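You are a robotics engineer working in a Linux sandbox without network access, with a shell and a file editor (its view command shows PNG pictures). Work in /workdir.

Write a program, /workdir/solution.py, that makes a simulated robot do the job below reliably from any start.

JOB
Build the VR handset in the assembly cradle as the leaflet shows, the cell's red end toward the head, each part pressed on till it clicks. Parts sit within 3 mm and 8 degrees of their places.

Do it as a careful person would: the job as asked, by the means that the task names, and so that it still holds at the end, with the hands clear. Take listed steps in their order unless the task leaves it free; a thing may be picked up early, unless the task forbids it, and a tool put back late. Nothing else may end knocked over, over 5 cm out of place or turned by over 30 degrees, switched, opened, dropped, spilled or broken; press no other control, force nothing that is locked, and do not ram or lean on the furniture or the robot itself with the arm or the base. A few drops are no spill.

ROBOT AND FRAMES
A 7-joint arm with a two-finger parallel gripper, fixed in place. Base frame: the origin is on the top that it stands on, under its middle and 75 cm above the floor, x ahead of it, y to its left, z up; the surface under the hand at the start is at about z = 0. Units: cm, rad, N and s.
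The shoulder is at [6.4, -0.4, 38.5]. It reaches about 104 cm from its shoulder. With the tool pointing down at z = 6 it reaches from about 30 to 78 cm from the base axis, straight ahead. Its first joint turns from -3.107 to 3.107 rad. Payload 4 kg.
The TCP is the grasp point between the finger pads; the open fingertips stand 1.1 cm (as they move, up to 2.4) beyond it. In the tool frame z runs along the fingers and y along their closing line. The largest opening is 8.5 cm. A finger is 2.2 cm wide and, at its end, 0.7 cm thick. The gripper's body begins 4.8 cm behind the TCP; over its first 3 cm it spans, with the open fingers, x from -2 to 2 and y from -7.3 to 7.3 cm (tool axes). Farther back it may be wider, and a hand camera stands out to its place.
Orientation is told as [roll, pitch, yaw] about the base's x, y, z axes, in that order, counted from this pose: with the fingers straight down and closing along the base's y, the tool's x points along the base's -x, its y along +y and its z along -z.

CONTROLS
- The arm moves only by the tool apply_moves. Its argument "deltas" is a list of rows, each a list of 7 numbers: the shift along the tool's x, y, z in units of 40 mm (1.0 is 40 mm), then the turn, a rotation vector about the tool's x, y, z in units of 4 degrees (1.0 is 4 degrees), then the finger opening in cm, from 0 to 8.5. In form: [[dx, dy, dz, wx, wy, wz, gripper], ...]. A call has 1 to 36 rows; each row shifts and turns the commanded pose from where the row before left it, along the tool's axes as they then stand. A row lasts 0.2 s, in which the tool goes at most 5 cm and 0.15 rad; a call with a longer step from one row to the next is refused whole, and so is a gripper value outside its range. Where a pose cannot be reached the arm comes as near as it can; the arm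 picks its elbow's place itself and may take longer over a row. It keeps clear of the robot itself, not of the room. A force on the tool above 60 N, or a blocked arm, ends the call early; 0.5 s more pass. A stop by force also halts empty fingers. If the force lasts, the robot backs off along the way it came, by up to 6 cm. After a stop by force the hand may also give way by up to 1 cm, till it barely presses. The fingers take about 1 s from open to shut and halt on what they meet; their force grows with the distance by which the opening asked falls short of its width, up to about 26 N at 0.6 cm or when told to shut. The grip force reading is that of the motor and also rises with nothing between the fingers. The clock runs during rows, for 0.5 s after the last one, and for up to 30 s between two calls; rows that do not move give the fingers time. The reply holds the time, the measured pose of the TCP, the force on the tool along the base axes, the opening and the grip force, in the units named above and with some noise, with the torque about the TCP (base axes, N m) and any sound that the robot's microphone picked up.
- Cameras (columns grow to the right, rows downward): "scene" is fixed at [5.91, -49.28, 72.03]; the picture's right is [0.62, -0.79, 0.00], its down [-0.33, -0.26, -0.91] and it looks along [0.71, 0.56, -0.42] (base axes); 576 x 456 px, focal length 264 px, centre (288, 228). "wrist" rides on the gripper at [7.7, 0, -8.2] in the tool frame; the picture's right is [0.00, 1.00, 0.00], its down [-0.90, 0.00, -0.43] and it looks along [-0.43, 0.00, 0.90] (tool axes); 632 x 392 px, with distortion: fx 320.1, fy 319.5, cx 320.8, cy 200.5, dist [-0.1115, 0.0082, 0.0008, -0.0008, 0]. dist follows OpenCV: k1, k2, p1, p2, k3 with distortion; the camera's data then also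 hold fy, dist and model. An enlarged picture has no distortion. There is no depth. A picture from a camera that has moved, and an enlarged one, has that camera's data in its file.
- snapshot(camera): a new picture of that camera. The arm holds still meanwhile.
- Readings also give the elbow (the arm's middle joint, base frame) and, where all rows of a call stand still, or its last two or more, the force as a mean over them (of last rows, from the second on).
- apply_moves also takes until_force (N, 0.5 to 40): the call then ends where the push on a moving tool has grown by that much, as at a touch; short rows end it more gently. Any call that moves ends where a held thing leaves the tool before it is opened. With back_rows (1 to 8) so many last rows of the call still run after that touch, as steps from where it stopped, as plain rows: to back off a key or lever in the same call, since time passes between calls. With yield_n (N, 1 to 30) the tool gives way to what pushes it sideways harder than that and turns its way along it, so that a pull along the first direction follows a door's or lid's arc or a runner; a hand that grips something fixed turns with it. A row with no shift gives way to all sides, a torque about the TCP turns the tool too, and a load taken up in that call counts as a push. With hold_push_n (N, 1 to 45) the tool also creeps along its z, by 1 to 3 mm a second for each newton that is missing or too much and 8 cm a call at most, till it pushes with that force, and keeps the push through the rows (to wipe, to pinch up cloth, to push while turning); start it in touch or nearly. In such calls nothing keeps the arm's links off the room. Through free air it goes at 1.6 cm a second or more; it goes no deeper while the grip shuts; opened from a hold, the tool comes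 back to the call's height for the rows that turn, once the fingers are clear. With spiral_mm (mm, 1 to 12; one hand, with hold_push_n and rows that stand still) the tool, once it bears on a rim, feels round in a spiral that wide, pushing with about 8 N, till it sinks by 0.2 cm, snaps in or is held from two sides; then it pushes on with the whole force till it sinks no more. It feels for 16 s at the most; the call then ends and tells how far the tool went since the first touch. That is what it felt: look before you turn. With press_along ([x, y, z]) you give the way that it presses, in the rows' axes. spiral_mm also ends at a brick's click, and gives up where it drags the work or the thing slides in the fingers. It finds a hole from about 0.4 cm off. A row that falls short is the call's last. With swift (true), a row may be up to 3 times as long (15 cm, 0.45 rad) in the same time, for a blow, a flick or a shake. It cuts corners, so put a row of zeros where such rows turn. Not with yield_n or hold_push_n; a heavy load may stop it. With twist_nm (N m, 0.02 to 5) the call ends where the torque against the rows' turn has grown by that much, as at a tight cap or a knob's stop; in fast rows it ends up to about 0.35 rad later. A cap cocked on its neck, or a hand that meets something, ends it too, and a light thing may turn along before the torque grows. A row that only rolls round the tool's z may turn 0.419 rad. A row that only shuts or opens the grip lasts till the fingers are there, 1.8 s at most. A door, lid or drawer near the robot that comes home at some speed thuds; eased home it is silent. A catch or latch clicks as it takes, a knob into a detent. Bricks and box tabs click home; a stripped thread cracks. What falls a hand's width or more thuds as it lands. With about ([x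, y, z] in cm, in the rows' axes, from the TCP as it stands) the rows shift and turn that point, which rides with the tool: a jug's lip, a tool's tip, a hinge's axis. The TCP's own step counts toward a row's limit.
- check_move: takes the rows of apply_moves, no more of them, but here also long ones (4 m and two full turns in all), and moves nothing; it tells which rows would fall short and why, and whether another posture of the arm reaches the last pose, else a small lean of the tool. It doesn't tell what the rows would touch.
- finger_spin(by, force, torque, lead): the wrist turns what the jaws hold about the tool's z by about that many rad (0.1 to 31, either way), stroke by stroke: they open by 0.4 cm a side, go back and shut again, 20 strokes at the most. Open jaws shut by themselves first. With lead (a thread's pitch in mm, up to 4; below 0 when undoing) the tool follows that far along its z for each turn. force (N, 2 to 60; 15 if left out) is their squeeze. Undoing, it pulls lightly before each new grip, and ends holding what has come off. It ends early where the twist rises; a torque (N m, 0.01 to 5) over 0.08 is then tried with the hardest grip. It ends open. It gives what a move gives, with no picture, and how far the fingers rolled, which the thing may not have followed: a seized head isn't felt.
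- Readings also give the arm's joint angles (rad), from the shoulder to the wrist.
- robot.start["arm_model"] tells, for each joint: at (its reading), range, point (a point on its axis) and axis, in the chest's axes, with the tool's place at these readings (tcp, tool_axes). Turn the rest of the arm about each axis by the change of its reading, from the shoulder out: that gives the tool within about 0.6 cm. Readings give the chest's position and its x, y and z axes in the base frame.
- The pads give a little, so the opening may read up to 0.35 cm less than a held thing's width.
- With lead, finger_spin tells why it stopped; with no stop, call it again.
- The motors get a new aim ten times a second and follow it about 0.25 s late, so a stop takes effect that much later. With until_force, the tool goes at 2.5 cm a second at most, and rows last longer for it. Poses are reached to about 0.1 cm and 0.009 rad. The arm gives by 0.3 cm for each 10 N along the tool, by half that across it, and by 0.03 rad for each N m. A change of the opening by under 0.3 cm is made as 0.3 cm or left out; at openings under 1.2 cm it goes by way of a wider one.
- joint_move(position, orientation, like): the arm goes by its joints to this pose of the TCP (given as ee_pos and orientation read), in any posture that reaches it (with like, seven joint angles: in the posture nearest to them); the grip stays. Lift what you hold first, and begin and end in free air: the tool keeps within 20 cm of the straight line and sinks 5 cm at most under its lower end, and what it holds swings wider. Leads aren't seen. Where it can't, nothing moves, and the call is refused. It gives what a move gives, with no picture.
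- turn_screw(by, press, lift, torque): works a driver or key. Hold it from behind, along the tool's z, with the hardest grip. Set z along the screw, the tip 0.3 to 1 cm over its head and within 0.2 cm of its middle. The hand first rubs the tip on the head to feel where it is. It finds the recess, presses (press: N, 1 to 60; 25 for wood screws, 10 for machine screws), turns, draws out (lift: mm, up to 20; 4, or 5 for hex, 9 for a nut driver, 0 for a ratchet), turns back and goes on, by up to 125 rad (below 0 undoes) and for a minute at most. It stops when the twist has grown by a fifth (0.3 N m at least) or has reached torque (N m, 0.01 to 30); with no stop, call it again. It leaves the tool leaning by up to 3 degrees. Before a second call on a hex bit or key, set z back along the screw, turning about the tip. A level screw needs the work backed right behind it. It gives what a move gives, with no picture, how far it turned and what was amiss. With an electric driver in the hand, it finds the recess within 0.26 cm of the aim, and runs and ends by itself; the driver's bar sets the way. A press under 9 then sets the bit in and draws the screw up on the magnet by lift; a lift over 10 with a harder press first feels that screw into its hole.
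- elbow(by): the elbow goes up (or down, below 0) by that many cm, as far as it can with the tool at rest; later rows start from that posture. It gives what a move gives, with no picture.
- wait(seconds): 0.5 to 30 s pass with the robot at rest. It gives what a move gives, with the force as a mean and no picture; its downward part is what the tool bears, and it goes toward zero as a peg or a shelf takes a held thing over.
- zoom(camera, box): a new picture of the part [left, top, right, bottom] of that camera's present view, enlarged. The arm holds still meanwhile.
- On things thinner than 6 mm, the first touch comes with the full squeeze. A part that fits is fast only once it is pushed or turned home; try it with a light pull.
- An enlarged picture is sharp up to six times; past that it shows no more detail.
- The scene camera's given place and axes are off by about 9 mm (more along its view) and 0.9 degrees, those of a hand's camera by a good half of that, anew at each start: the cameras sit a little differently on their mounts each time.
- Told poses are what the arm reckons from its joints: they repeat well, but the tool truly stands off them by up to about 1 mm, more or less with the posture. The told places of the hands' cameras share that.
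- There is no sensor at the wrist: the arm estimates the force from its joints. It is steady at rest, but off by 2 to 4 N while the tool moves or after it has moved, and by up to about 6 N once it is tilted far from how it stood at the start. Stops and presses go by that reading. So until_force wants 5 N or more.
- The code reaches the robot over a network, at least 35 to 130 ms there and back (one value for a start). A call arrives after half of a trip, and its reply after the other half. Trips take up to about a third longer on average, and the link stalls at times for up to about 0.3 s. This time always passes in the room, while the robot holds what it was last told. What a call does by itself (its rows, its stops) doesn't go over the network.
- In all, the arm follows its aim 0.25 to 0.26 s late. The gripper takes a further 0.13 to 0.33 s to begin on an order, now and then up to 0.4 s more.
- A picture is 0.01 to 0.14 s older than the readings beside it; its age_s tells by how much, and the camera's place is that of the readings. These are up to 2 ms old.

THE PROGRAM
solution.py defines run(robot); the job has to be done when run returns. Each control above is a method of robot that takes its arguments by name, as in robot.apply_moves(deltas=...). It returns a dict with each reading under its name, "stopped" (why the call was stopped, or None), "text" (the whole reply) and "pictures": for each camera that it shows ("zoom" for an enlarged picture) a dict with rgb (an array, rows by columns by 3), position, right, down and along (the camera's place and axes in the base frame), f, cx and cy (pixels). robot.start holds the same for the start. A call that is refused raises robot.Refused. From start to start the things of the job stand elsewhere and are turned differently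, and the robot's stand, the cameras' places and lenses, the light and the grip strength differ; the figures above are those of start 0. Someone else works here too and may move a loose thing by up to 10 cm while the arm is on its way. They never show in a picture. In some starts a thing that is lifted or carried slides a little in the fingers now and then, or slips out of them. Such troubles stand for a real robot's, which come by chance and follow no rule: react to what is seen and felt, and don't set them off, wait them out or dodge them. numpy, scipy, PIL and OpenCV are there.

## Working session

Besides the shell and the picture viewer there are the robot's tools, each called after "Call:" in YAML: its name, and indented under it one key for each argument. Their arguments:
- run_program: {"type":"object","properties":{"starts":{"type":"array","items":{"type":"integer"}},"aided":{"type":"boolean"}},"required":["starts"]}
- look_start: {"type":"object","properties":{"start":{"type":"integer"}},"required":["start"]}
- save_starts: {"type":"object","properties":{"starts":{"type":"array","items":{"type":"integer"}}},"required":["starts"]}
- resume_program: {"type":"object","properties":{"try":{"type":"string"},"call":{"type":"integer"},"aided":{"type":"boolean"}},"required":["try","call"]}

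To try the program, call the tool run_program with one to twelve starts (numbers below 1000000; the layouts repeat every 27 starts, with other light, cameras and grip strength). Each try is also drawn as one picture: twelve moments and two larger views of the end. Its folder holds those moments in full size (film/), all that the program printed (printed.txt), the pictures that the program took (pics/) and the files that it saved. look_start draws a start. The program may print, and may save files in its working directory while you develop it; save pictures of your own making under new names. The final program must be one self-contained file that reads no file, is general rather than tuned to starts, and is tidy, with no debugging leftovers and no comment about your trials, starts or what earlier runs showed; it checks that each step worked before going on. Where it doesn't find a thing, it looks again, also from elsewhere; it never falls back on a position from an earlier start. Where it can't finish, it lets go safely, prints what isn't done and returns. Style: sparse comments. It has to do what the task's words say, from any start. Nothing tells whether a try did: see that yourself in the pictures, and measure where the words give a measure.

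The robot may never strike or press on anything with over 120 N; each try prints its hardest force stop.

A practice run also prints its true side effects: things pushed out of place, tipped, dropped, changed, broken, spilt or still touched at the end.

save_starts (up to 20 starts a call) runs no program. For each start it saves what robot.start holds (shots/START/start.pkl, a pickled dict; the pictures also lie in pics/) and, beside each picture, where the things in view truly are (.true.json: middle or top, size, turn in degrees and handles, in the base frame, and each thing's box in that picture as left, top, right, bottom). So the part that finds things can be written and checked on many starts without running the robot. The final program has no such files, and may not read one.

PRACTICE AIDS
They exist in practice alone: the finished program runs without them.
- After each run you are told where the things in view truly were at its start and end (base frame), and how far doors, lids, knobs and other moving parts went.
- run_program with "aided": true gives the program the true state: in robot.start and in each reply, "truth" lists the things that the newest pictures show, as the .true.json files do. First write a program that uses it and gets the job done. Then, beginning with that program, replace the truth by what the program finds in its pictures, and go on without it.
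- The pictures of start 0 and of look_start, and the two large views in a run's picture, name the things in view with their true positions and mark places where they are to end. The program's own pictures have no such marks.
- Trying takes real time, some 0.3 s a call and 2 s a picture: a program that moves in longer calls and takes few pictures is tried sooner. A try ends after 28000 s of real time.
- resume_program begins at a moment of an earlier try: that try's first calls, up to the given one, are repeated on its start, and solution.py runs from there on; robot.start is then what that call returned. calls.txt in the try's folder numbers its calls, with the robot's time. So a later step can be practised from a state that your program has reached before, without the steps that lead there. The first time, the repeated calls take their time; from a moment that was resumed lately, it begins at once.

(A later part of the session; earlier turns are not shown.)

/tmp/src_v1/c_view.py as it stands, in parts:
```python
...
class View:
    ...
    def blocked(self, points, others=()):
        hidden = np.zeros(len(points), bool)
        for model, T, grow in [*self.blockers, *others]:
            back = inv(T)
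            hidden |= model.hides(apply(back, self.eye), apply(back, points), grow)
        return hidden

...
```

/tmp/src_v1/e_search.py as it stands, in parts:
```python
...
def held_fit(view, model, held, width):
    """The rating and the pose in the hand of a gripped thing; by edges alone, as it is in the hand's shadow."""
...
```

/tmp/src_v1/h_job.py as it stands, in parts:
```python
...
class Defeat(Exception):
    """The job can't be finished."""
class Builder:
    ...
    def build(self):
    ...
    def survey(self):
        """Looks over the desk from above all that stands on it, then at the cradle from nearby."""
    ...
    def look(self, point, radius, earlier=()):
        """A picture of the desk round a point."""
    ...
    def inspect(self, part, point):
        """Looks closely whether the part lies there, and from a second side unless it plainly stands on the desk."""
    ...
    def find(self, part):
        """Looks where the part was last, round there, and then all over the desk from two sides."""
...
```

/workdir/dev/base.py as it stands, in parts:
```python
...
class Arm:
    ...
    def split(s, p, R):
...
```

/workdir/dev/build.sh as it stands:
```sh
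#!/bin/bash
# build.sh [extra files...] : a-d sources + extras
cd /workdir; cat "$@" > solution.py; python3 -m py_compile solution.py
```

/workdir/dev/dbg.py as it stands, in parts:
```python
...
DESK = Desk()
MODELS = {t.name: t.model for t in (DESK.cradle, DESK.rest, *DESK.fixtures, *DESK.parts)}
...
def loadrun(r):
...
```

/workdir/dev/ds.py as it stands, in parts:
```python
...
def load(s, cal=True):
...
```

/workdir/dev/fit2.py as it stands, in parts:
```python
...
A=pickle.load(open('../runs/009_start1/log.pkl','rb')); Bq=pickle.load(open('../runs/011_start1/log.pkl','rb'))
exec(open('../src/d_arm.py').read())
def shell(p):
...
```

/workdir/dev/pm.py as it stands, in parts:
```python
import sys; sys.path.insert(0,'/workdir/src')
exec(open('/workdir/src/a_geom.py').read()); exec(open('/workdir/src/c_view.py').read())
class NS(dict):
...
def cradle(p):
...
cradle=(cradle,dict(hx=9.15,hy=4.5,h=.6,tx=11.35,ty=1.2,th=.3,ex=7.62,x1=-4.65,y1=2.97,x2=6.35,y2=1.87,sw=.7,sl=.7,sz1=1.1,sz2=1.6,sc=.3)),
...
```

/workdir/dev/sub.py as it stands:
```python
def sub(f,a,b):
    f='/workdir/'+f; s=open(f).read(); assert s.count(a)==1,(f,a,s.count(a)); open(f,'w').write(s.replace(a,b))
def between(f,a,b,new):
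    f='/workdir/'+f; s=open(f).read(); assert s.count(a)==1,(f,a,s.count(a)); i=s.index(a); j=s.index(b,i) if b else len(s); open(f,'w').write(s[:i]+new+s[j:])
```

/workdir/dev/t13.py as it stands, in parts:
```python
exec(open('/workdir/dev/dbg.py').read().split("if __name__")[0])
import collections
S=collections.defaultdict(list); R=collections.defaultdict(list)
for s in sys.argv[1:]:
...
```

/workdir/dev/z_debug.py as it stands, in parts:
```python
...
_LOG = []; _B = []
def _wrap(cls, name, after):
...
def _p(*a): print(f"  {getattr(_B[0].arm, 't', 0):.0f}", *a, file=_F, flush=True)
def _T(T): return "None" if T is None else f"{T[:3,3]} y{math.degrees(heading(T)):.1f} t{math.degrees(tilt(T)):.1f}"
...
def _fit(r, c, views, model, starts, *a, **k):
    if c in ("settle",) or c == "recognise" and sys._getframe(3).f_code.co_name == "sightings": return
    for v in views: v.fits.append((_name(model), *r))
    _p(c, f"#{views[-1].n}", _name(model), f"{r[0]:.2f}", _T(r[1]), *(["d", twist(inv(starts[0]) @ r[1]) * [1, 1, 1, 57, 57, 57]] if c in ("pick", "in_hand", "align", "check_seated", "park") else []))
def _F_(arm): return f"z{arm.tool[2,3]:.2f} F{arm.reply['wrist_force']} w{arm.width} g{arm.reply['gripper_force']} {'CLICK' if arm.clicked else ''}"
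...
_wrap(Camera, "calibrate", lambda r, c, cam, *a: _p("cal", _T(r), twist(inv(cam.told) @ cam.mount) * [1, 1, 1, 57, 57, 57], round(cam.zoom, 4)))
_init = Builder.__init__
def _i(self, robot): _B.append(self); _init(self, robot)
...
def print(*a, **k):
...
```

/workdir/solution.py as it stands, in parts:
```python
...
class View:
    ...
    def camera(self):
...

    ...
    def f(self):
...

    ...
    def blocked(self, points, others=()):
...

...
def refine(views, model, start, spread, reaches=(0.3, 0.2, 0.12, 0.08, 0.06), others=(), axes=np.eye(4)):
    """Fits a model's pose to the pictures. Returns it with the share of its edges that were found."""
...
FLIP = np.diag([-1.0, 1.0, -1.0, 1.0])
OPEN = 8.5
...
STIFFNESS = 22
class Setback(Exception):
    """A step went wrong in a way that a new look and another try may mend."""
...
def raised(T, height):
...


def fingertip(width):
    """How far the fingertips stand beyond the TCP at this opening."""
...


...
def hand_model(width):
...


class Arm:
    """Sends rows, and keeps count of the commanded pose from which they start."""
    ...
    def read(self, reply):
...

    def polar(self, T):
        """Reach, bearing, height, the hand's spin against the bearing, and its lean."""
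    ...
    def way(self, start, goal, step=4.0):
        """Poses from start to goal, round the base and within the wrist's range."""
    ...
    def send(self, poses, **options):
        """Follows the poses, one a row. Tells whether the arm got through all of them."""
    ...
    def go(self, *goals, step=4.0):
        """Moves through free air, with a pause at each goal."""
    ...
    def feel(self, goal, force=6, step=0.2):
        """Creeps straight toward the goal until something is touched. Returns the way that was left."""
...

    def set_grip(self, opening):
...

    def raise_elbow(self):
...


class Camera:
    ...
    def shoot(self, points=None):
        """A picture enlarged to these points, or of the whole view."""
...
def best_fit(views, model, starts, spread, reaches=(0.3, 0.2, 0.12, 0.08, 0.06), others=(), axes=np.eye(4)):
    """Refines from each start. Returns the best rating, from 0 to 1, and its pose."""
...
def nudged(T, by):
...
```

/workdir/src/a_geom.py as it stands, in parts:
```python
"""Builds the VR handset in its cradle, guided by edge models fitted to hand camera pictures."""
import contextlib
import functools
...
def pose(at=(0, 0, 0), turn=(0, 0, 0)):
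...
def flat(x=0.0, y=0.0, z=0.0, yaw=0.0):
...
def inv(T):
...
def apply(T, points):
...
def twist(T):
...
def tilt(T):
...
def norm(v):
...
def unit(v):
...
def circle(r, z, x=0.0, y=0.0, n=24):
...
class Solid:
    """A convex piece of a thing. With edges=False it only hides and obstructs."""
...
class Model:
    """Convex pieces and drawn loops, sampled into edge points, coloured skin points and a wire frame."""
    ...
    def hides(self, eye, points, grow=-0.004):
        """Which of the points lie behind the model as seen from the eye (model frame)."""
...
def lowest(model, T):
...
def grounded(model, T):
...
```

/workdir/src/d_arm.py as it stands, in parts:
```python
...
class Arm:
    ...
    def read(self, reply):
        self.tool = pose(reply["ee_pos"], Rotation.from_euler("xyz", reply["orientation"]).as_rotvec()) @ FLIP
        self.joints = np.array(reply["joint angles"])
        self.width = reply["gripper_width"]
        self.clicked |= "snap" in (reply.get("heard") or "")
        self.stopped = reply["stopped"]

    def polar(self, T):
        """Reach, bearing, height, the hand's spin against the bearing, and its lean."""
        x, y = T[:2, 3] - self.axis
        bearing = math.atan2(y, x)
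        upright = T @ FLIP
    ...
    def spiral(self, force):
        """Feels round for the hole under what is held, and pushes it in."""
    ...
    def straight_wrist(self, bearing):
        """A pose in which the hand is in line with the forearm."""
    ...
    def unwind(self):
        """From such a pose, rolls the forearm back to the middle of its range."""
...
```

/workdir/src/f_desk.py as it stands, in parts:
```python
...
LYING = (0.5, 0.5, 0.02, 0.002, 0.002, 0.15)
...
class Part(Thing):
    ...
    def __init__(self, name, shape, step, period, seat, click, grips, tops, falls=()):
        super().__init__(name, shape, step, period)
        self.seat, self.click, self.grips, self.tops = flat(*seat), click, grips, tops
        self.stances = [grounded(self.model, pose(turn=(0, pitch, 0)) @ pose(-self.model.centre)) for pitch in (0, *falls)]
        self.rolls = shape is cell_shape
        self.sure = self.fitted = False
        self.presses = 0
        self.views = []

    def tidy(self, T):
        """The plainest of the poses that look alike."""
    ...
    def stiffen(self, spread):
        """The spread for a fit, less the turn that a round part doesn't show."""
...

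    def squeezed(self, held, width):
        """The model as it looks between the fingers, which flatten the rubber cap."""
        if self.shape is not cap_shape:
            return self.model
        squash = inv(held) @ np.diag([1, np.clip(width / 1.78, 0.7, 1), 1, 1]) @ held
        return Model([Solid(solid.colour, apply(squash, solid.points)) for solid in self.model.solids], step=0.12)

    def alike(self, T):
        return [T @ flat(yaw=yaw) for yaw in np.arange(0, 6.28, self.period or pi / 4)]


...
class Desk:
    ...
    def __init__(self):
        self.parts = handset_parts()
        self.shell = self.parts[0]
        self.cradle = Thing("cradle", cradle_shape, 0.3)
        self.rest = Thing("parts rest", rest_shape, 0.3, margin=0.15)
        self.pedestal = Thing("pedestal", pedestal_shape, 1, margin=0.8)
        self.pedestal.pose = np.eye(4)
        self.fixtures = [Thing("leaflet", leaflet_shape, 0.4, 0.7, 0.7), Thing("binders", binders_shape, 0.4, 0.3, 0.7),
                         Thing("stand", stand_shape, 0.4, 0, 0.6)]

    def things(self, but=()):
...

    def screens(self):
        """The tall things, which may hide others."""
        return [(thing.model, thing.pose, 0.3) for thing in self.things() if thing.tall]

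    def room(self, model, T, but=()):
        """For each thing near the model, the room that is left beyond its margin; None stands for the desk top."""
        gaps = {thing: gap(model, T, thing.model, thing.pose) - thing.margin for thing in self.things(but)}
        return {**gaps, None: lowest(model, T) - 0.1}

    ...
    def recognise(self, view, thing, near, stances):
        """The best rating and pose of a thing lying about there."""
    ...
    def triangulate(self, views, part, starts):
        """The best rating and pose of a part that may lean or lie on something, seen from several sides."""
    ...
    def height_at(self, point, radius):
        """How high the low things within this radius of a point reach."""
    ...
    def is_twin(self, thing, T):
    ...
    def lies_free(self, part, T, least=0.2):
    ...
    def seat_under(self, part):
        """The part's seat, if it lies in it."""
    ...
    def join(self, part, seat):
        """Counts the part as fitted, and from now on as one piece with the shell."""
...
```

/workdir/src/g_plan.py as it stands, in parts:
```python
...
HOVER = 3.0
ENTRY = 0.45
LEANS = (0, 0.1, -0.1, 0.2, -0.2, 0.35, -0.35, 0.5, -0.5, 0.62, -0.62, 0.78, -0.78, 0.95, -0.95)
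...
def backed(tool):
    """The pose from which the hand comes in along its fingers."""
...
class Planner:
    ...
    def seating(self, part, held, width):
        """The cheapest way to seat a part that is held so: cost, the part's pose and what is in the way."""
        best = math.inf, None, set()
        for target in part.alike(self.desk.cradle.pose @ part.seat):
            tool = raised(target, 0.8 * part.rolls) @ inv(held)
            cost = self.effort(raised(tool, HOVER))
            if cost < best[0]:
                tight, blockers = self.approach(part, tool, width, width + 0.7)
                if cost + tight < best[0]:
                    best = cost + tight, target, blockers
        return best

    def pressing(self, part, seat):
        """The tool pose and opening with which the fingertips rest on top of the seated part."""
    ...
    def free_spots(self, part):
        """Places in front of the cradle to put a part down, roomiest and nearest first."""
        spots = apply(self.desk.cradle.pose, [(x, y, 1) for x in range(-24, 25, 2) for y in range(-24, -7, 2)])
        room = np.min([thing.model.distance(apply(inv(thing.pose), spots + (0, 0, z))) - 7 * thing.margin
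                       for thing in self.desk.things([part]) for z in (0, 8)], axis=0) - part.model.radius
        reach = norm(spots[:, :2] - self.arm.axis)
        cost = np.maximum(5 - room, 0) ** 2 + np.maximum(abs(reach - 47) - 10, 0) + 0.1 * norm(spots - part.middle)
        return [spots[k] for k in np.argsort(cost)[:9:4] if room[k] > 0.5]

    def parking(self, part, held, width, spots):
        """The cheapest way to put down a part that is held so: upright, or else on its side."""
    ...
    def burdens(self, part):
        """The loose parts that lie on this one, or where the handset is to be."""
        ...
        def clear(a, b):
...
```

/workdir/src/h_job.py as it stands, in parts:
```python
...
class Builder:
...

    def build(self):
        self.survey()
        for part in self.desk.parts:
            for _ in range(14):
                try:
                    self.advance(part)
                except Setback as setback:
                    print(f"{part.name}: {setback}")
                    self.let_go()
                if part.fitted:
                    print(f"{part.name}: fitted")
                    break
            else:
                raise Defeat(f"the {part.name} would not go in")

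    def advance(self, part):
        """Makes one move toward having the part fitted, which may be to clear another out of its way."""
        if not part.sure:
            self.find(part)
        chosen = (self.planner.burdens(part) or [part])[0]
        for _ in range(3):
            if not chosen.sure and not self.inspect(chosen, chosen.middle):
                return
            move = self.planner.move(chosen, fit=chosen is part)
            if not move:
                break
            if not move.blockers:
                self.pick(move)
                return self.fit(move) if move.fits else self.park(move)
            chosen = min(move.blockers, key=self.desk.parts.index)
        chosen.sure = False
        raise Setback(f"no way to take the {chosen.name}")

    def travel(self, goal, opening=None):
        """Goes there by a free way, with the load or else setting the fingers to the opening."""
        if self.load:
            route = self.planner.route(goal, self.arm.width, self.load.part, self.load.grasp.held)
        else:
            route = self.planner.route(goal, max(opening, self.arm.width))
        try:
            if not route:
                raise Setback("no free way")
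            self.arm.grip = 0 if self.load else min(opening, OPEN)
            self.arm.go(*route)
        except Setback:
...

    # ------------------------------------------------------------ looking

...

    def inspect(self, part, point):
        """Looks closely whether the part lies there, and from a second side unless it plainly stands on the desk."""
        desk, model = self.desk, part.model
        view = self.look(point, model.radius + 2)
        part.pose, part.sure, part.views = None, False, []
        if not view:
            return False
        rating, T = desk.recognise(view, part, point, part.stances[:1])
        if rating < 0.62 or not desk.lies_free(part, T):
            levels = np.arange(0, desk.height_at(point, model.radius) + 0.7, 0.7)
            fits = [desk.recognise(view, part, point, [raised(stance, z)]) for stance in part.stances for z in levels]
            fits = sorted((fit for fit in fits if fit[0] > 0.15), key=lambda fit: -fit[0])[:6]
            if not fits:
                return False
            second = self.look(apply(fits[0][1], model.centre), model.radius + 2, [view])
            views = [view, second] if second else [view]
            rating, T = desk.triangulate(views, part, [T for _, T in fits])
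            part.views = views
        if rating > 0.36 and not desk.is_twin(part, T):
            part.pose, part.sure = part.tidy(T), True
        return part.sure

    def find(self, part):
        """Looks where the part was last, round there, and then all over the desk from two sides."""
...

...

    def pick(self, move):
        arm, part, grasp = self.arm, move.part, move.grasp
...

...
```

```bash
cd /workdir && python3 - <<'EOF'
exec(open('/workdir/dev/sub.py').read())
sub('src/f_desk.py','thing.pose) - thing.margin for thing','thing.pose) - self.caution * thing.margin for thing')
sub('src/f_desk.py','''        self.shell = self.parts[0]
''','''        self.shell = self.parts[0]
        self.caution = 1.0
''')
sub('src/g_plan.py','- 7 * thing.margin','- 5 * thing.tall')
between('src/h_job.py','    def build(self):','    # ------------------------------------------------------------ looking','''    def build(self):
        self.survey()
        moves = collections.Counter()
        while part := next((part for part in self.desk.parts if not part.fitted), None):
            moves[part] += 1
            if moves[part] > 20:
                raise Defeat(f"the {part.name} would not go in")
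            try:
                self.untangle()
                self.advance(part)
            except Setback as setback:
                print(f"{part.name}: {setback}")
                self.let_go()

    def advance(self, part):
        """Makes one move toward having the part fitted, which may be to clear another out of its way."""
        if not part.sure:
            self.find(part)
        seat = self.desk.seat_under(part)
        if seat is not None and part.presses < 2:
            self.arm.clicked = part.sure = False
            return self.finish(part, seat)
        chosen = (self.planner.burdens(part) or [part])[0]
        for _ in range(3):
            if not chosen.sure and not self.inspect(chosen, chosen.middle):
                return
            move = self.planner.move(chosen, fit=chosen is part)
            if not move:
                break
            if not move.blockers:
                self.pick(move)
                return self.fit(move) if move.fits else self.park(move)
            chosen = min(move.blockers, key=self.desk.parts.index)
        chosen.sure = False
        self.desk.caution = max(0.6 * self.desk.caution, 0.2)
        raise Setback(f"no way to take the {chosen.name}")

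    def travel(self, goal, opening=None):
        """Goes there by a free way, with the load or else setting the fingers to the opening."""
        if self.load:
            route = self.planner.route(goal, self.arm.width, self.load.part, self.load.grasp.held)
        else:
            route = self.planner.route(goal, max(opening, self.arm.width))
        try:
            if not route:
                raise Setback("no free way")
            self.arm.grip = 0 if self.load else min(opening, OPEN)
            self.arm.go(*route)
        except Setback:
            self.planner.failed.append(goal)
            raise
        self.arm.raise_elbow()

    def untangle(self):
        """Rights a wrist that has come out back to front, where it would soon meet a joint's limit."""
        arm = self.arm
        if abs(arm.joints[4]) > 1.9:
            for bearing in arm.polar(arm.aim)[1] - np.arange(6) * 0.3:
                station = arm.straight_wrist(bearing)
                if min(self.desk.room(hand_model(OPEN), station).values()) > 2:
                    self.travel(station, arm.grip)
                    return arm.unwind()

''')
sub('src/a_geom.py','import contextlib','import collections\nimport contextlib')
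between('src/h_job.py','    def inspect(self','    def find(self','''    def inspect(self, part, point):
        """Looks closely whether the part lies there, and from a second side unless it plainly stands on the desk."""
        desk, model = self.desk, part.model
        view = self.look(point, model.radius + 2)
        part.pose, part.sure, part.leans = None, False, False
        if not view:
            return False
        rating, T = desk.recognise(view, part, point, part.stances[:1])
        if rating < 0.72 or not desk.lies_free(part, T):
            levels = np.arange(0, desk.height_at(point, model.radius) + 0.8, 0.7)
            fits = [desk.recognise(view, part, point, [raised(stance, z)]) for stance in part.stances for z in levels]
            fits = sorted((fit for fit in fits if fit[0] > 0.15), key=lambda fit: -fit[0])[:8]
            if not fits:
                return False
            second = self.look(apply(fits[0][1], model.centre), model.radius + 2, [view])
            rating, T = desk.triangulate([view, second] if second else [view], part, [T for _, T in fits])
            part.leans = True
        if rating > part.proof and not desk.is_twin(part, T):
            part.pose, part.sure = part.tidy(T), True
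        return part.sure

''')
sub('src/f_desk.py','''        self.sure = self.fitted = False
        self.presses = 0
        self.views = []
''','''        self.proof = 0.64 if self.model.plain else 0.5
        self.sure = self.leans = self.fitted = False
        self.presses = 0
''')
between('src/h_job.py','    def pick(self',None,'''    def aim_grasp(self, move):
        """Corrects the grasp by a last look at the part, unless something tall stands between."""
        part, others = move.part, self.desk.screens()
        view = self.camera.shoot(apply(part.pose, 1.3 * part.model.corners))
        if view.blocked(apply(part.pose, part.model.wires[::7]), others).mean() > 0.6:
            return
        spread = (0.3, 0.3, 0.02, 0.015, 0.015, 0.1) if part.leans else LYING
        rating, T = best_fit([view], part.model, nudged(part.pose, 0.25), part.stiffen(spread), others=others)
        if rating < part.proof - 0.08:
            part.sure = False
            raise Setback(f"the {part.name} is not where it was")
        move.grasp.tool, part.pose = T @ inv(part.pose) @ move.grasp.tool, T
        if min(self.desk.room(hand_model(round(move.opening, 1)), move.grasp.tool, [part]).values()) < -0.1:
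            raise Setback(f"too little room beside the {part.name}")

    def pick(self, move):
        arm, part, grasp = self.arm, move.part, move.grasp
        self.travel(backed(grasp.tool), move.opening)
        self.aim_grasp(move)
        part.sure = False
        self.planner.failed.append(grasp.tool)
        arm.go(backed(grasp.tool))
        if arm.feel(grasp.tool, 7, 0.4) > 0.25:
            arm.go(backed(grasp.tool))
            raise Setback(f"the fingers met something on the way to the {part.name}")
        miss = twist(inv(arm.tool) @ grasp.tool)
        arm.set_grip(0)
        if not -0.45 < arm.width - grasp.width < 0.25:
            arm.set_grip(move.opening)
            arm.go(backed(grasp.tool))
            raise Setback(f"the fingers did not close on the {part.name} as they should")
        self.planner.failed.pop()
        grasp.held = flat(miss[0], 0, miss[2]) @ grasp.held
        self.load, part.presses = move, 0
        arm.go(backed(grasp.tool), step=1.2)

    def in_hand(self, view):
        """Works out anew how the load sits between the fingers. Tells whether that was plain to see."""
        arm, part, grasp = self.arm, self.load.part, self.load.grasp
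        if arm.width < 0.3:
            raise Setback(f"the {part.name} slipped out")
        rating, held = max((held_fit(view, model, grasp.held, arm.width) for model in part.squeezed(grasp.held, arm.width)),
                           key=lambda fit: fit[0])
        if rating > 0.45:
            grasp.held = held
        return rating > 0.45

    def lower(self, target):
        """Sets the load down at this pose and draws the fingers away."""
        arm, part = self.arm, self.load.part
        tool = target @ inv(self.load.grasp.held)
        tool = raised(tool, max(0.12 - lowest(hand_model(round(arm.width, 1)), tool), -0.1))
        arm.go(raised(tool, 2), step=1.5)
        arm.feel(tool)
        part.pose, self.load = arm.tool @ self.load.grasp.held, None
        arm.set_grip(arm.width + 1.2)
        arm.go(backed(arm.aim), step=1.2)

    def park(self, move):
        part = move.part
        self.travel(raised(move.target @ inv(move.grasp.held), HOVER))
        self.in_hand(self.camera.shoot(apply(self.arm.tool @ move.grasp.held, 1.4 * part.model.corners)))
        if tilt(move.target @ inv(move.grasp.held) @ FLIP) > 1.15:
            raise Setback(f"the {part.name} turned in the fingers")
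        self.lower(move.target)
        view = self.camera.shoot(circle(part.model.radius + 1.5, 0) + part.middle)
        rating, T = best_fit([view], part.model, nudged(move.target, 0.3), part.stiffen(LYING))
        if rating > part.proof + 0.1:
            part.pose, part.sure, part.leans = part.tidy(T), True, False

    def check_shell(self, view, others=()):
        """Makes sure that the shell still lies in the cradle. Returns by how much it seems to be off."""
        shell = self.desk.shell
        nominal = self.desk.cradle.pose @ shell.seat
        spread = (0.1, 0.1, 0.005, 0.001, 0.001, 0.005)
        fits = [refine([view], shell.model, T, spread, (0.2, 0.12, 0.08, 0.06), others) for T in nudged(nominal, 0.12)]
        seen, support = max(fits, key=lambda fit: fit[1])
        if support < 0.45:
            shell.fitted = shell.sure = False
            raise Setback("the shell has shifted in the cradle")
        return seen @ inv(nominal)

    def align(self, move):
        """Sees the load and its seat in one picture. Returns the seat's pose."""
        arm, part = self.arm, move.part
        around = circle(max(part.model.radius, 3.2), 0) + move.target[:3, 3]
        view = self.camera.shoot(np.vstack([apply(arm.tool @ move.grasp.held, 1.2 * part.model.corners), around]))
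        if not self.in_hand(view):
            raise Setback(f"the {part.name} sits askew in the fingers")
        if part is self.desk.shell:
            return move.target
        return self.check_shell(view, [(part.model, arm.tool @ move.grasp.held, 0.05)]) @ move.target

    def fit(self, move):
        arm, part, grasp = self.arm, move.part, move.grasp
        self.travel(raised(move.target @ inv(grasp.held), HOVER))
        arm.clicked = False
        for attempt in range(3):
            seat = self.align(move)
            tool = raised(seat, part.drop) @ inv(grasp.held)
            room = self.desk.room(hand_model(round(grasp.width + 0.7, 1)), tool, [part])
            if tilt(tool @ FLIP) > 0.36 or min(room.values()) < -0.2:
                raise Setback(f"the {part.name} slid too far in the fingers")
            arm.go(raised(tool, HOVER - 0.4))
            if self.insert(part, tool, grope=attempt > 0):
                break
            arm.go(raised(arm.aim, 1.5), raised(tool, HOVER), step=1)
        else:
            raise Setback(f"the {part.name} does not enter its seat")
        part.pose, self.load = seat, None
        arm.set_grip(grasp.width + 0.7)
        arm.go(backed(arm.aim), step=1)
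        self.finish(part, seat)

    def insert(self, part, tool, grope):
        """Lowers the load into its seat and presses it. Tells whether it went in."""
        arm = self.arm
        if part.drop:
            return arm.feel(tool) < 0.3
        arm.feel(raised(tool, -0.3))
        if grope and arm.tool[2, 3] > tool[2, 3] + ENTRY:
            arm.spiral(8)
        if not arm.clicked and arm.tool[2, 3] > tool[2, 3] + ENTRY:
            return False
        self.press(tool, part.click)
        return True

    def press(self, tool, click):
        """Pushes on in small steps until the part clicks, or the fingers pass the depth at which it should."""
        arm = self.arm
        start = arm.aim
        for depth in np.arange(0.6 * click / STIFFNESS, (click + 14) / STIFFNESS, 0.15) if click else ():
            if arm.clicked or arm.tool[2, 3] < tool[2, 3] - 0.25 or not arm.send([raised(start, -depth)] * 2):
                break
        arm.send([raised(arm.aim, arm.tool[2, 3] - arm.aim[2, 3])] * 2)

    def press_from_above(self, part, seat):
        """Presses a part that lies in its seat home with the fingertips."""
        arm = self.arm
        part.presses += 1
        tool, opening = self.planner.pressing(part, seat)
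        self.travel(raised(tool, 2.2), arm.grip)
        arm.set_grip(opening)
        if arm.feel(raised(tool, -0.3)) < 0.3 + ENTRY + part.drop:
            self.press(tool, part.click + 3 * part.presses)
        arm.go(raised(tool, 2.2), step=1)
        arm.set_grip(max(opening, 3))

    def lies_in(self, part, seat):
        """Whether a picture from where the hand is shows the part in its seat."""
        view = self.camera.shoot(apply(seat, 1.5 * part.model.corners))
        base = self.desk.cradle if part is self.desk.shell else self.desk.shell
        spread = part.stiffen((0.2, 0.2, 0.02, 0.02, 0.02, 0.05))
        starts = [raised(seat, z) for z in (0, 0.2, 0.4)]
        rating, part.pose = best_fit([view], part.model, starts, spread, others=[(base.model, base.pose, 0.02)])
        return rating > 0.35 and self.desk.seat_under(part) is not None

    def finish(self, part, seat):
        """Sees to it that a part that has been put into its seat is home."""
        if not self.arm.clicked:
            if not self.lies_in(part, seat):
                part.presses += 1
                raise Setback(f"the {part.name} is not in its seat")
            if part.click:
                self.press_from_above(part, seat)
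                if not self.arm.clicked:
                    raise Setback(f"the {part.name} did not click")
        self.desk.join(part, seat)
        self.desk.caution = 1.0
        print(f"{part.name}: fitted")
        if part is self.desk.parts[-1] and (view := self.look(self.desk.cradle.middle, 9)):
            self.check_shell(view)

    def let_go(self):
        """Frees the hand after a setback: what it still holds is set down where there is room."""
        arm = self.arm
        if self.load:
            part, grasp = self.load.part, self.load.grasp
            arm.set_grip(0)
            part.pose, part.sure = grounded(part.model, arm.tool @ grasp.held), False
            try:
                if arm.width > 0.3:
                    target = self.planner.parking(part, grasp.held, arm.width, self.planner.free_spots(part))[1]
                    if target is not None:
                        self.travel(raised(target @ inv(grasp.held), HOVER))
                    self.lower(part.pose if target is None else target)
            except Setback:
                if self.load:
                    arm.feel(raised(arm.aim, -lowest(part.model, arm.tool @ grasp.held)))
                    part.pose = grounded(part.model, arm.tool @ grasp.held)
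                    arm.set_grip(arm.width + 1)
            self.load = None
        if min(self.desk.room(hand_model(round(arm.width, 1)), arm.aim).values()) < 0.3:
            arm.send(arm.way(arm.aim, backed(arm.aim), 1.2))


def run(robot):
    builder = Builder(robot)
    try:
        builder.build()
        print("The handset is built.")
    except (Defeat, Setback, robot.Refused) as reason:
        builder.let_go()
        left = ", ".join(part.name for part in builder.desk.parts if not part.fitted)
        print(f"Stopped, as {reason}. Not fitted: {left}.")
''')
between('src/f_desk.py','    def squeezed','    def alike','''    def squeezed(self, held, width):
        """The ways that the part may look between the fingers, which can flatten the rubber cap."""
        yield self.model
        if self.shape is cap_shape and width < 1.7:
            squash = inv(held) @ np.diag([1, width / 1.78, 1, 1]) @ held
            yield Model([Solid(solid.colour, apply(squash, solid.points)) for solid in self.model.solids], step=0.12)

''')
sub('src/f_desk.py','''        self.rolls = shape is cell_shape
''','''        self.rolls = shape is cell_shape
        self.drop = 0.75 * self.rolls  # the fingers have no room in the battery bay
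''')
sub('src/g_plan.py','raised(target, 0.8 * part.rolls)','raised(target, part.drop)')
sub('dev/z_debug.py','''if c in ("pick", "in_hand", "align", "check_seated", "park") else []))''','''if c in ("aim_grasp", "lies_in", "park") else []))
def _held(r, c, view, model, held, width):
    name = _B[0].load.part.name; view.fits.append((name, r[0], view.tool @ r[1])); _LOG[view.n]["held"] = held
    P = flat(z=fingertip(width) - 0.4); _p("in_hand", f"#{view.n}", name, f"{r[0]:.2f}", "slip", twist(inv(P) @ r[1] @ inv(held) @ P) * [1, 1, 1, 57, 57, 57])
_S = []
def _ref(r, c, views, *a, **k):
    if "check_shell" in (c, sys._getframe(3).f_code.co_name):
        _S.append(r)
        if len(_S) == 5:
            T, s = max(_S, key=lambda f: f[1]); _S.clear(); d = _B[0].desk
            _p("shell", f"#{views[0].n} {s:.2f}", twist(inv(d.cradle.pose @ d.shell.seat) @ T) * [1, 1, 1, 57, 57, 57])
_wrap(None, "held_fit", _held); _wrap(None, "refine", _ref)
_wrap(Arm, "spiral", lambda r, c, arm, *a: _p("SPIRAL", _F_(arm), repr(arm.reply["text"][:260])))
_wrap(Arm, "unwind", lambda r, c, arm, *a: _p("UNWIND", arm.joints))''')
sub('dev/z_debug.py','''if c in ("settle",) or''','''if c in ("settle", "rocked", "triangulate") or''')
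sub('dev/z_debug.py','''_init = Builder.__init__''','''def _tri(r, c, d, views, part, starts):
    for v in views: v.fits.append((part.name, *r))
    _p("triangulate", f"#{views[-1].n}", part.name, f"{r[0]:.2f}", _T(r[1]))
_wrap(Desk, "triangulate", _tri)
_init = Builder.__init__''')
EOF
cat > dev/z_offset.py <<'EOF'

_align = Builder.align; _N = collections.Counter()
def _off(self, move):
    _N[move.part] += 1; a = len(_N) * 2.2
    return pose(np.array((math.cos(a), math.sin(a), 0)) * 0.3 * (_N[move.part] < 3)) @ _align(self, move)
Builder.align = _off
_go = Arm.go
def _g(self, *goals, **k):
    try: _go(self, *goals, **k)
    finally:
        e = twist(inv(goals[-1]) @ self.tool)
        if norm(e[:3]) > 0.15: _p("GOERR", e)
Arm.go = _g
EOF
dev/build.sh src/*.py dev/z_debug.py dev/z_offset.py; python3 -m pyflakes solution.py 2>&1 | head
```

```text
python3.13: No module named pyflakes
```

Call:
run_program:
  starts: [55,60]

```text
start 55: the program crashed; ended at 9 s after 4 calls; force stops 0; side effects: none; picture: runs/024_start55/film.png
truly, at the start (base frame, cm): lower shell middle [78.1, 16.9, 1.0], turned 23.0 degrees; circuit board middle [50.2, 5.6, 0.7], turned 43.0 degrees; square key middle [41.5, -2.3, 1.0], turned 15.0 degrees; square key middle [34.0, -5.1, 1.0], turned 19.0 degrees; face plate middle [52.4, -5.8, 0.9], turned 24.0 degrees; thumb cap middle [53.8, 20.3, 0.8], turned -36.0 degrees; battery cell middle [41.5, 5.0, 0.7], turned -31.0 degrees; battery cover middle [71.0, -3.8, 0.8], turned 160.0 degrees
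truly, at the end (base frame, cm): lower shell middle [78.1, 16.9, 1.0], turned 23.0 degrees; circuit board middle [50.2, 5.6, 0.7], turned 43.0 degrees; stick module middle [18.1, 24.0, 1.2], turned 175.0 degrees; square key middle [41.5, -2.3, 1.0], turned 15.0 degrees; square key middle [34.0, -5.1, 1.0], turned 19.0 degrees; face plate middle [52.4, -5.8, 0.9], turned 24.0 degrees; thumb cap middle [53.8, 20.3, 0.8], turned -36.0 degrees; battery cell middle [41.5, 5.0, 0.7], turned -31.0 degrees; battery cover middle [71.0, -3.8, 0.8], turned 160.0 degrees; leaflet middle [67.6, 30.6, 14.2], turned 1.0 degrees
cpu 1
Traceback (most recent call last):
  File "solution.py", line 1755, in run
    try: _run(robot)
         ~~~~^^^^^^^
  File "solution.py", line 1692, in run
    builder.build()
    ~~~~~~~~~~~~~^^
  File "solution.py", line 1325, in build
    self.survey()
    ~~~~~~~~~~~^^
  File "solution.py", line 1409, in survey
    cradle, first = self.find_cradle()
                    ~~~~~~~~~~~~~~~~^^
  File "solution.py", line 1394, in find_cradle
    view = self.camera.shoot()
  File "solution.py", line 1707, in g
    r = f(*a, **k); after(r, sys._getframe(1).f_code.co_name, *a, **k); return r
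  File "solution.py", line 646, in shoot
    self.arm.read(reply)
    ~~~~~~~~~~~~~^^^^^^^
  File "solution.py", line 1707, in g
    r = f(*a, **k); after(r, sys._getframe(1).f_code.co_name, *a, **k); return r
  File "solution.py", line 516, in read
    self.tool = pose(reply["ee_pos"], Rotation.from_euler("xyz", reply["orientation"]).as_rotvec()) @ FLIP
                     ~~~~~^^^^^^^^^^
KeyError: 'ee_pos'

start 60: the program crashed; ended at 7 s after 4 calls; force stops 0; side effects: none; picture: runs/024_start60/film.png
truly, at the start (base frame, cm): lower shell middle [48.3, -27.0, 1.0], turned -41.0 degrees; circuit board middle [28.2, 26.7, 0.7], turned -122.0 degrees; stick module middle [47.0, 5.8, 1.2], turned 153.0 degrees; square key middle [9.3, 27.1, 1.0], turned -151.0 degrees; face plate middle [24.0, -10.3, 0.9], turned 175.0 degrees; thumb cap middle [36.8, -10.9, 0.8], turned 119.0 degrees; battery cell middle [25.3, 18.8, 0.7], turned 42.0 degrees; battery cover middle [53.3, -14.5, 0.8], turned -122.0 degrees; leaflet middle [62.1, 3.7, 14.2], turned -44.0 degrees; ballpoint pen middle [55.0, 49.8, 6.4], turned 135.0 degrees; ballpoint pen middle [56.7, 51.5, 6.4], turned 135.0 degrees; pen pot middle [56.2, 49.9, 4.9], turned 135.0 degrees
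truly, at the end (base frame, cm): lower shell middle [48.3, -27.0, 1.0], turned -41.0 degrees; circuit board middle [28.2, 26.7, 0.7], turned -122.0 degrees; stick module middle [47.0, 5.8, 1.2], turned 153.0 degrees; square key middle [29.5, 16.0, 1.0], turned -156.0 degrees; square key middle [9.3, 27.1, 1.0], turned -151.0 degrees; face plate middle [24.0, -10.3, 0.9], turned 175.0 degrees; thumb cap middle [36.8, -10.9, 0.8], turned 119.0 degrees; battery cell middle [25.3, 18.8, 0.7], turned 42.0 degrees; battery cover middle [53.3, -14.5, 0.8], turned -122.0 degrees; leaflet middle [62.1, 3.7, 14.2], turned -44.0 degrees
cpu 1
Traceback (most recent call last):
  File "solution.py", line 1755, in run
    try: _run(robot)
         ~~~~^^^^^^^
  File "solution.py", line 1692, in run
    builder.build()
    ~~~~~~~~~~~~~^^
  File "solution.py", line 1325, in build
    self.survey()
    ~~~~~~~~~~~^^
  File "solution.py", line 1409, in survey
    cradle, first = self.find_cradle()
                    ~~~~~~~~~~~~~~~~^^
  File "solution.py", line 1394, in find_cradle
    view = self.camera.shoot()
  File "solution.py", line 1707, in g
    r = f(*a, **k); after(r, sys._getframe(1).f_code.co_name, *a, **k); return r
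  File "solution.py", line 646, in shoot
    self.arm.read(reply)
    ~~~~~~~~~~~~~^^^^^^^
  File "solution.py", line 1707, in g
    r = f(*a, **k); after(r, sys._getframe(1).f_code.co_name, *a, **k); return r
  File "solution.py", line 516, in read
    self.tool = pose(reply["ee_pos"], Rotation.from_euler("xyz", reply["orientation"]).as_rotvec()) @ FLIP
                     ~~~~~^^^^^^^^^^
KeyError: 'ee_pos'
```

```bash
cd /workdir && python3 - <<'EOF'
exec(open('/workdir/dev/sub.py').read())
sub('src/d_arm.py','''        self.arm.read(reply)
''','''        self.arm.listen(reply)
''')
sub('src/d_arm.py','''        self.clicked |= "snap" in (reply.get("heard") or "")
        self.stopped = reply["stopped"]
''','''        self.stopped = reply["stopped"]
        self.listen(reply)

    def listen(self, reply):
        self.clicked |= "snap" in (reply.get("heard") or "")
''')
EOF
dev/build.sh src/*.py dev/z_debug.py dev/z_offset.py
```

```text
(no output)
```

Call:
run_program:
  starts: [55,60]

```text
start 55: the program ran to its end; ended at 471 s after 311 calls; force stops 0; side effects: none; picture: runs/025_start55/film.png
truly, at the start (base frame, cm): lower shell middle [78.1, 16.9, 1.0], turned 23.0 degrees; circuit board middle [50.2, 5.6, 0.7], turned 43.0 degrees; square key middle [41.5, -2.3, 1.0], turned 15.0 degrees; square key middle [34.0, -5.1, 1.0], turned 19.0 degrees; face plate middle [52.4, -5.8, 0.9], turned 24.0 degrees; thumb cap middle [53.8, 20.3, 0.8], turned -36.0 degrees; battery cell middle [41.5, 5.0, 0.7], turned -31.0 degrees; battery cover middle [71.0, -3.8, 0.8], turned 160.0 degrees
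truly, at the end (base frame, cm): lower shell middle [50.2, 13.4, 1.6], turned 0.0 degrees; circuit board middle [45.6, 13.4, 2.5], turned 0.0 degrees; stick module middle [44.6, 13.4, 3.2], turned -180.0 degrees; square key middle [46.7, 12.4, 3.4], turned 90.0 degrees; square key middle [46.7, 14.4, 3.4], turned 0.0 degrees; face plate middle [45.6, 13.4, 2.8], turned 0.0 degrees; thumb cap middle [44.6, 13.4, 4.6], turned 54.0 degrees; battery cover middle [53.1, 13.4, 2.7], turned 1.0 degrees; leaflet middle [67.6, 30.6, 14.2], turned 1.0 degrees; parts rest middle [26.5, 6.5, 0.8], turned 0.0 degrees; blue binder middle [91.5, 13.5, 9.2], turned 0.0 degrees
truly, parts that move: right black folder cover flap turns from 0 (shut) to 180 (open) degrees: -0 at the start, -0 to -0 on the way, -0 at the end
lower shell: fitted
circuit board: the circuit board did not click
circuit board: fitted
stick module: the stick module is not in its seat
stick module: fitted
first key: the first key is not where it was
first key: fitted
second key: fitted
face plate: fitted
thumb cap: the thumb cap is not in its seat
thumb cap: fitted
cell: fitted
battery cover: fitted
The handset is built.
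cpu 38

start 60: the program ran to its end; ended at 605 s after 394 calls; force stops 0; side effects: none; picture: runs/025_start60/film.png
truly, at the start (base frame, cm): lower shell middle [48.3, -27.0, 1.0], turned -41.0 degrees; circuit board middle [28.2, 26.7, 0.7], turned -122.0 degrees; stick module middle [47.0, 5.8, 1.2], turned 153.0 degrees; square key middle [9.3, 27.1, 1.0], turned -151.0 degrees; face plate middle [24.0, -10.3, 0.9], turned 175.0 degrees; thumb cap middle [36.8, -10.9, 0.8], turned 119.0 degrees; battery cell middle [25.3, 18.8, 0.7], turned 42.0 degrees; battery cover middle [53.3, -14.5, 0.8], turned -122.0 degrees; leaflet middle [62.1, 3.7, 14.2], turned -44.0 degrees; ballpoint pen middle [55.0, 49.8, 6.4], turned 135.0 degrees; ballpoint pen middle [56.7, 51.5, 6.4], turned 135.0 degrees; pen pot middle [56.2, 49.9, 4.9], turned 135.0 degrees
truly, at the end (base frame, cm): lower shell middle [38.0, 2.3, 1.6], turned -45.0 degrees; circuit board middle [34.7, 5.6, 2.5], turned -46.0 degrees; stick module middle [34.0, 6.3, 3.2], turned 134.0 degrees; square key middle [36.2, 5.5, 3.4], turned 45.0 degrees; square key middle [34.7, 4.1, 3.4], turned 135.0 degrees; face plate middle [34.7, 5.6, 2.8], turned -45.0 degrees; thumb cap middle [34.0, 6.3, 4.6], turned 75.0 degrees; battery cover middle [40.0, 0.2, 2.7], turned -45.0 degrees; leaflet middle [62.1, 3.7, 14.2], turned -44.0 degrees; parts rest middle [16.3, 14.1, 0.8], turned -45.0 degrees; blue binder middle [67.2, -26.9, 9.2], turned -45.0 degrees
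truly, parts that move: right black folder cover flap turns from 0 (shut) to 180 (open) degrees: -0 at the start, -0 to -0 on the way, -0 at the end
lower shell: the lower shell is not in its seat
lower shell: fitted
circuit board: fitted
stick module: the stick module is not where it was
stick module: the stick module is not in its seat
stick module: the stick module is not in its seat
stick module: the stick module did not click
stick module: the stick module is not where it was
stick module: the stick module is not where it was
stick module: the stick module is not in its seat
stick module: fitted
first key: fitted
second key: fitted
face plate: fitted
thumb cap: fitted
cell: fitted
battery cover: the battery cover did not click
battery cover: the battery cover did not click
battery cover: fitted
The handset is built.
cpu 71
```

```bash
cd /workdir; grep -h -A1 "SPIRAL" runs/025*/trace.txt | cut -c1-330 | head -14; grep -h "GOERR\|UNWIND" runs/025*/trace.txt | cut -c1-100; grep "lies_in\|\*\*\*\|triang\|aim_grasp.*module" runs/025_start60/trace.txt | cut -c1-130 | head -32; grep -h " shell #" runs/025*/trace.txt | awk '{printf "%s ", $4}'
```

```text
  251 SPIRAL z5.86 F[1.3, -0.8, 2.6] w1.33 g27.5  'time: 251.0\nee_pos: [46.57, 14.59, 5.86]\norientation: [0.007, -0.009, 3.138]\nwrist_force: [1.3, -0.8, 2.6]\nmean force: [0.29, -1.24, 7.62]\ntorque: [0.02, 0.19, 0.26]\ngripper_width: 1.33\ngripper_force: 27.5\njoint angles: [0.52, 0.867, 0.257, 1.913, -0.475, 0.43'
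  252 press z5.84 F[-0.1, -1.4, 8.7] w1.33 g27.6    
--
  284 SPIRAL z5.73 F[-0.4, -0.2, 1.4] w1.29 g28.2 CLICK 'time: 284.0\nee_pos: [46.54, 12.5, 5.73]\norientation: [0.005, -0.002, -1.574]\nwrist_force: [-0.4, -0.2, 1.4]\nmean force: [0.99, -0.02, 7.55]\ntorque: [-0.03, -0.13, 0.15]\ngripper_width: 1.29\ngripper_force: 28.2\njoint angles: [0.241, 0.853, -0.082, 1.943, 0.19, 0'
  285 press z5.73 F[-0.4, -0.3, 0.9] w1.29 g27.4 CLICK   
--
  313 SPIRAL z4.66 F[-0.9, -0.2, 1.2] w5.81 g27.4  'time: 312.6\nee_pos: [45.44, 13.48, 4.66]\norientation: [-0.005, 0.0, -3.138]\nwrist_force: [-0.9, -0.2, 1.2]\nmean force: [-0.62, -1.32, 7.43]\ntorque: [0.12, -0.23, 0.04]\ngripper_width: 5.81\ngripper_force: 27.4\njoint angles: [0.449, 0.874, 0.178, 1.97, -0.443, 0.'
  314 press z4.63 F[-3.4, -1.2, 14.3] w5.81 g27.8    
--
  348 SPIRAL z6.90 F[-0.7, 0.0, 1.4] w1.77 g28.1  'time: 347.6\nee_pos: [43.64, 13.96, 6.9]\norientation: [-0.002, 0.002, -2.614]\nwrist_force: [-0.7, 0.0, 1.4]\nmean force: [-0.15, 0.0, 7.29]\ntorque: [0.07, -0.14, 0.01]\ngripper_width: 1.77\ngripper_force: 28.1\njoint angles: [0.412, 0.803, 0.087, 2.023, -0.206, 0.3'
  348 press z6.88 F[-1.7, -0.6, 7.9] w1.77 g28.2    
--
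  461 SPIRAL z5.03 F[0.1, 4.3, 3.4] w3.6 g28.1  'time: 460.6\nee_pos: [53.18, 13.4, 5.03]\norientation: [-0.005, 0.003, -3.131]\nwrist_force: [0.1, 4.3, 3.4]\nmean force: [-1.64, 0.28, 7.89]\ntorque: [-0.23, -0.16, -0.24]\ngripper_width: 3.6\ngripper_force: 28.1\njoint angles: [0.361, 0.934, 0.14, 1.712, -0.239, 0.5'
  462 press z5.01 F[-2.8, 3.2, 13.5] w3.6 g28.2    
  65 GOERR [-0.05 -0.16 -0.04  0.    0.   -0.  ]
  469 GOERR [-0.11  0.17  0.16 -0.    0.   -0.  ]
  44 GOERR [-0.04 -0.01  0.16  0.    0.    0.  ]
  155 GOERR [ 0.1   0.12 -0.    0.   -0.    0.01]
  158 GOERR [-0.01  0.12 -0.13  0.01 -0.   -0.  ]
  539 GOERR [ 0.02  0.18 -0.04  0.   -0.   -0.01]
  89 lies_in #18 lower shell 0.50 [37.53  2.6   0.61] y-45.4 t0.1 d [-0.08 -0.09  0.   -0.11  0.09 -0.42]
  89 *** lower shell: the lower shell is not in its seat
  99 triangulate #21 lower shell 0.70 [37.78  2.4   0.58] y-45.4 t0.1
  99 lies_in #22 lower shell 0.73 [37.82  2.42  0.61] y-45.4 t0.2 d [-0.04  0.03  0.   -0.24  0.03 -0.4 ]
  99 *** lower shell: fitted
  133 lies_in #25 circuit board 0.79 [34.48  5.61  2.  ] y-45.7 t0.5 d [-0.08  0.1   0.19 -0.05  0.45 -0.29]
  148 *** circuit board: fitted
  155 aim_grasp #26 stick module 0.00 [47.29  5.78  0.  ] y60.8 t0.0 d [ 0.09 -0.29 -0.    0.    0.   -0.7 ]
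  155 *** stick module: the stick module is not where it was
  164 triangulate #29 stick module 0.71 [51.33 -2.65  0.02] y68.0 t0.0
  168 aim_grasp #30 stick module 0.85 [51.29 -2.79  0.02] y68.0 t0.2 d [-0.15 -0.02  0.    0.22  0.04 -0.02]
  192 lies_in #32 stick module 0.33 [34.    6.25  2.43] y47.3 t0.5 d [-0.07 -0.03  0.4  -0.35  0.34  2.41]
  192 *** stick module: the stick module is not in its seat
  200 triangulate #35 stick module 0.67 [33.99  6.37  2.42] y43.3 t8.1
  200 lies_in #36 stick module 0.34 [33.91  6.36  2.23] y45.9 t0.5 d [ 0.05 -0.07  0.2  -0.18 -0.5   0.85]
  200 *** stick module: the stick module is not in its seat
  212 triangulate #39 stick module 0.69 [33.94  6.51  2.51] y43.5 t13.0
  216 aim_grasp #40 stick module 0.45 [33.92  6.4   2.5 ] y43.2 t12.3 d [-0.09 -0.06  0.02 -0.53  0.44 -0.4 ]
  239 lies_in #42 stick module 0.60 [34.04  6.49  2.24] y44.9 t0.9 d [ 0.06  0.14  0.21  0.04 -0.89  0.28]
  254 *** stick module: the stick module did not click
  262 triangulate #45 stick module 0.62 [33.8   6.36  2.05] y45.6 t12.4
  266 aim_grasp #46 stick module 0.27 [33.73  6.39  2.05] y44.1 t12.4 d [-0.02  0.07 -0.02  0.3  -0.23 -1.5 ]
  266 *** stick module: the stick module is not where it was
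  274 triangulate #49 stick module 0.64 [33.71  6.5   2.09] y45.9 t16.6
  278 aim_grasp #50 stick module 0.32 [33.68  6.48  2.09] y44.0 t16.5 d [-0.04  0.01 -0.01  0.33 -0.67 -1.74]
  278 *** stick module: the stick module is not where it was
  286 triangulate #53 stick module 0.64 [34.04  6.35  2.23] y44.9 t2.2
  286 lies_in #54 stick module 0.20 [33.8   6.41  2.23] y46.7 t0.6 d [ 0.01  0.06  0.2   0.51 -0.24  1.67]
  286 *** stick module: the stick module is not in its seat
  295 triangulate #57 stick module 0.66 [34.05  6.4   2.22] y44.6 t1.7
  300 aim_grasp #58 stick module 0.49 [34.02  6.45  2.23] y45.0 t0.9 d [ 0.01  0.06  0.01  0.32 -0.78  0.42]
  317 *** stick module: fitted
0.77 0.82 0.78 0.77 0.73 0.76 0.72 0.69 0.67 0.67 0.65 0.71 0.75 0.73 0.82 0.58 0.68 0.75 0.88 0.74 0.74 0.72 0.69 0.69 0.66 0.67 0.55 0.58 0.80 0.74 0.87 0.91 0.87 0.69 0.69 0.70 0.71 
```

```bash
cd /workdir && python3 - <<'EOF'
exec(open('/workdir/dev/sub.py').read())
between('src/h_job.py','    def insert(self','    def press_from_above','''    def insert(self, part, tool):
        """Lowers the load into its seat and presses it, feeling round for the way in if need be."""
        arm = self.arm
        if part.drop:
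            return arm.feel(tool) < 0.3
        if arm.feel(raised(tool, -0.3)) < 0.3 + ENTRY:
            self.press(part.click, 8)
            if arm.clicked or not part.click:
                return True
        if -0.2 < arm.tool[2, 3] - tool[2, 3] < 1.6:
            arm.spiral(8)
        if arm.tool[2, 3] > tool[2, 3] + ENTRY and not arm.clicked:
            return False
        self.press(part.click, 14)
        return True

    def press(self, click, extra):
        """Pushes on in small steps until the part clicks, gives way without a click or takes the extra force."""
        arm = self.arm
        start = arm.aim
        for depth in np.arange(0.6 * click / STIFFNESS, (click + extra) / STIFFNESS, 0.15) if click else ():
            if arm.clicked or arm.tool[2, 3] < start[2, 3] - 0.55 or not arm.send([raised(start, -depth)] * 2):
                break
        arm.send([raised(arm.aim, arm.tool[2, 3] - arm.aim[2, 3])] * 2)

''')
sub('src/h_job.py','self.press(tool, part.click + 3 * part.presses)','self.press(part.click, 14 + 5 * part.presses)')
sub('src/h_job.py','''        for attempt in range(3):
            seat''','''        for _ in range(3):
            seat''')
sub('src/h_job.py','self.insert(part, tool, grope=attempt > 0)','self.insert(part, tool)')
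sub('src/g_plan.py','ENTRY = 0.45','ENTRY = 0.35')
sub('src/h_job.py','< 0.3 + ENTRY + part.drop','< 0.5 + ENTRY + part.drop')
between('src/f_desk.py','    def screens(self','    def room(self','''    def screens(self):
        """The things that may hide others, each with the doubt about its place."""
        tall = [(thing.model, thing.pose, 0.3) for thing in self.things() if thing.tall]
        return tall + [(self.shell.model, self.shell.pose, 0.0)] * self.shell.fitted

''')
sub('src/c_view.py','''            back = inv(T)
            hidden |= model.hides(apply(back, self.eye), apply(back, points), grow)''','''            eye, ends = apply(inv(T), self.eye), apply(inv(T), points)
            near = norm(np.cross(unit(ends - eye), model.centre - eye)) < model.radius + 1
            hidden[near] |= model.hides(eye, ends[near], grow)''')
EOF
python3 - <<'EOF'
exec(open('/workdir/dev/dbg.py').read().split("if __name__")[0])
vs,o,C=loadrun('023_56'); d=DESK; d.cradle.pose=C
for p in d.parts[:6]: d.join(p,C@p.seat)
for n in (35,36,37,41,42):
    v=vs[n]; t=time.time(); oth=[(MODELS['thumb cap'],v.fits[0][2],0.05)]
    fits=[refine([v],d.shell.model,T,(0.1,0.1,0.005,0.001,0.001,0.005),(0.2,0.12,0.08,0.06),oth) for T in nudged(C@d.shell.seat,0.12)]
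    T,s=max(fits,key=lambda f:f[1]); print(n,round(s,2),twist(inv(C@d.shell.seat)@T),round(time.time()-t,2))
print(v.blocked(np.zeros((0,3))), v.blocked(np.array([[100.,100,0]]),d.screens()))
EOF
dev/build.sh src/*.py dev/z_debug.py
```

```text
35 0.73 [-0.01 -0.02  0.   -0.    0.   -0.  ] 0.26
36 0.15 [-0.06 -0.11  0.   -0.    0.   -0.  ] 0.25
37 0.17 [-0.03 -0.14 -0.   -0.   -0.   -0.  ] 0.25
41 0.31 [ 0.13  0.01  0.   -0.   -0.    0.  ] 0.25
42 0.75 [-0.05  0.04  0.   -0.    0.   -0.  ] 0.25
[] [False]
```

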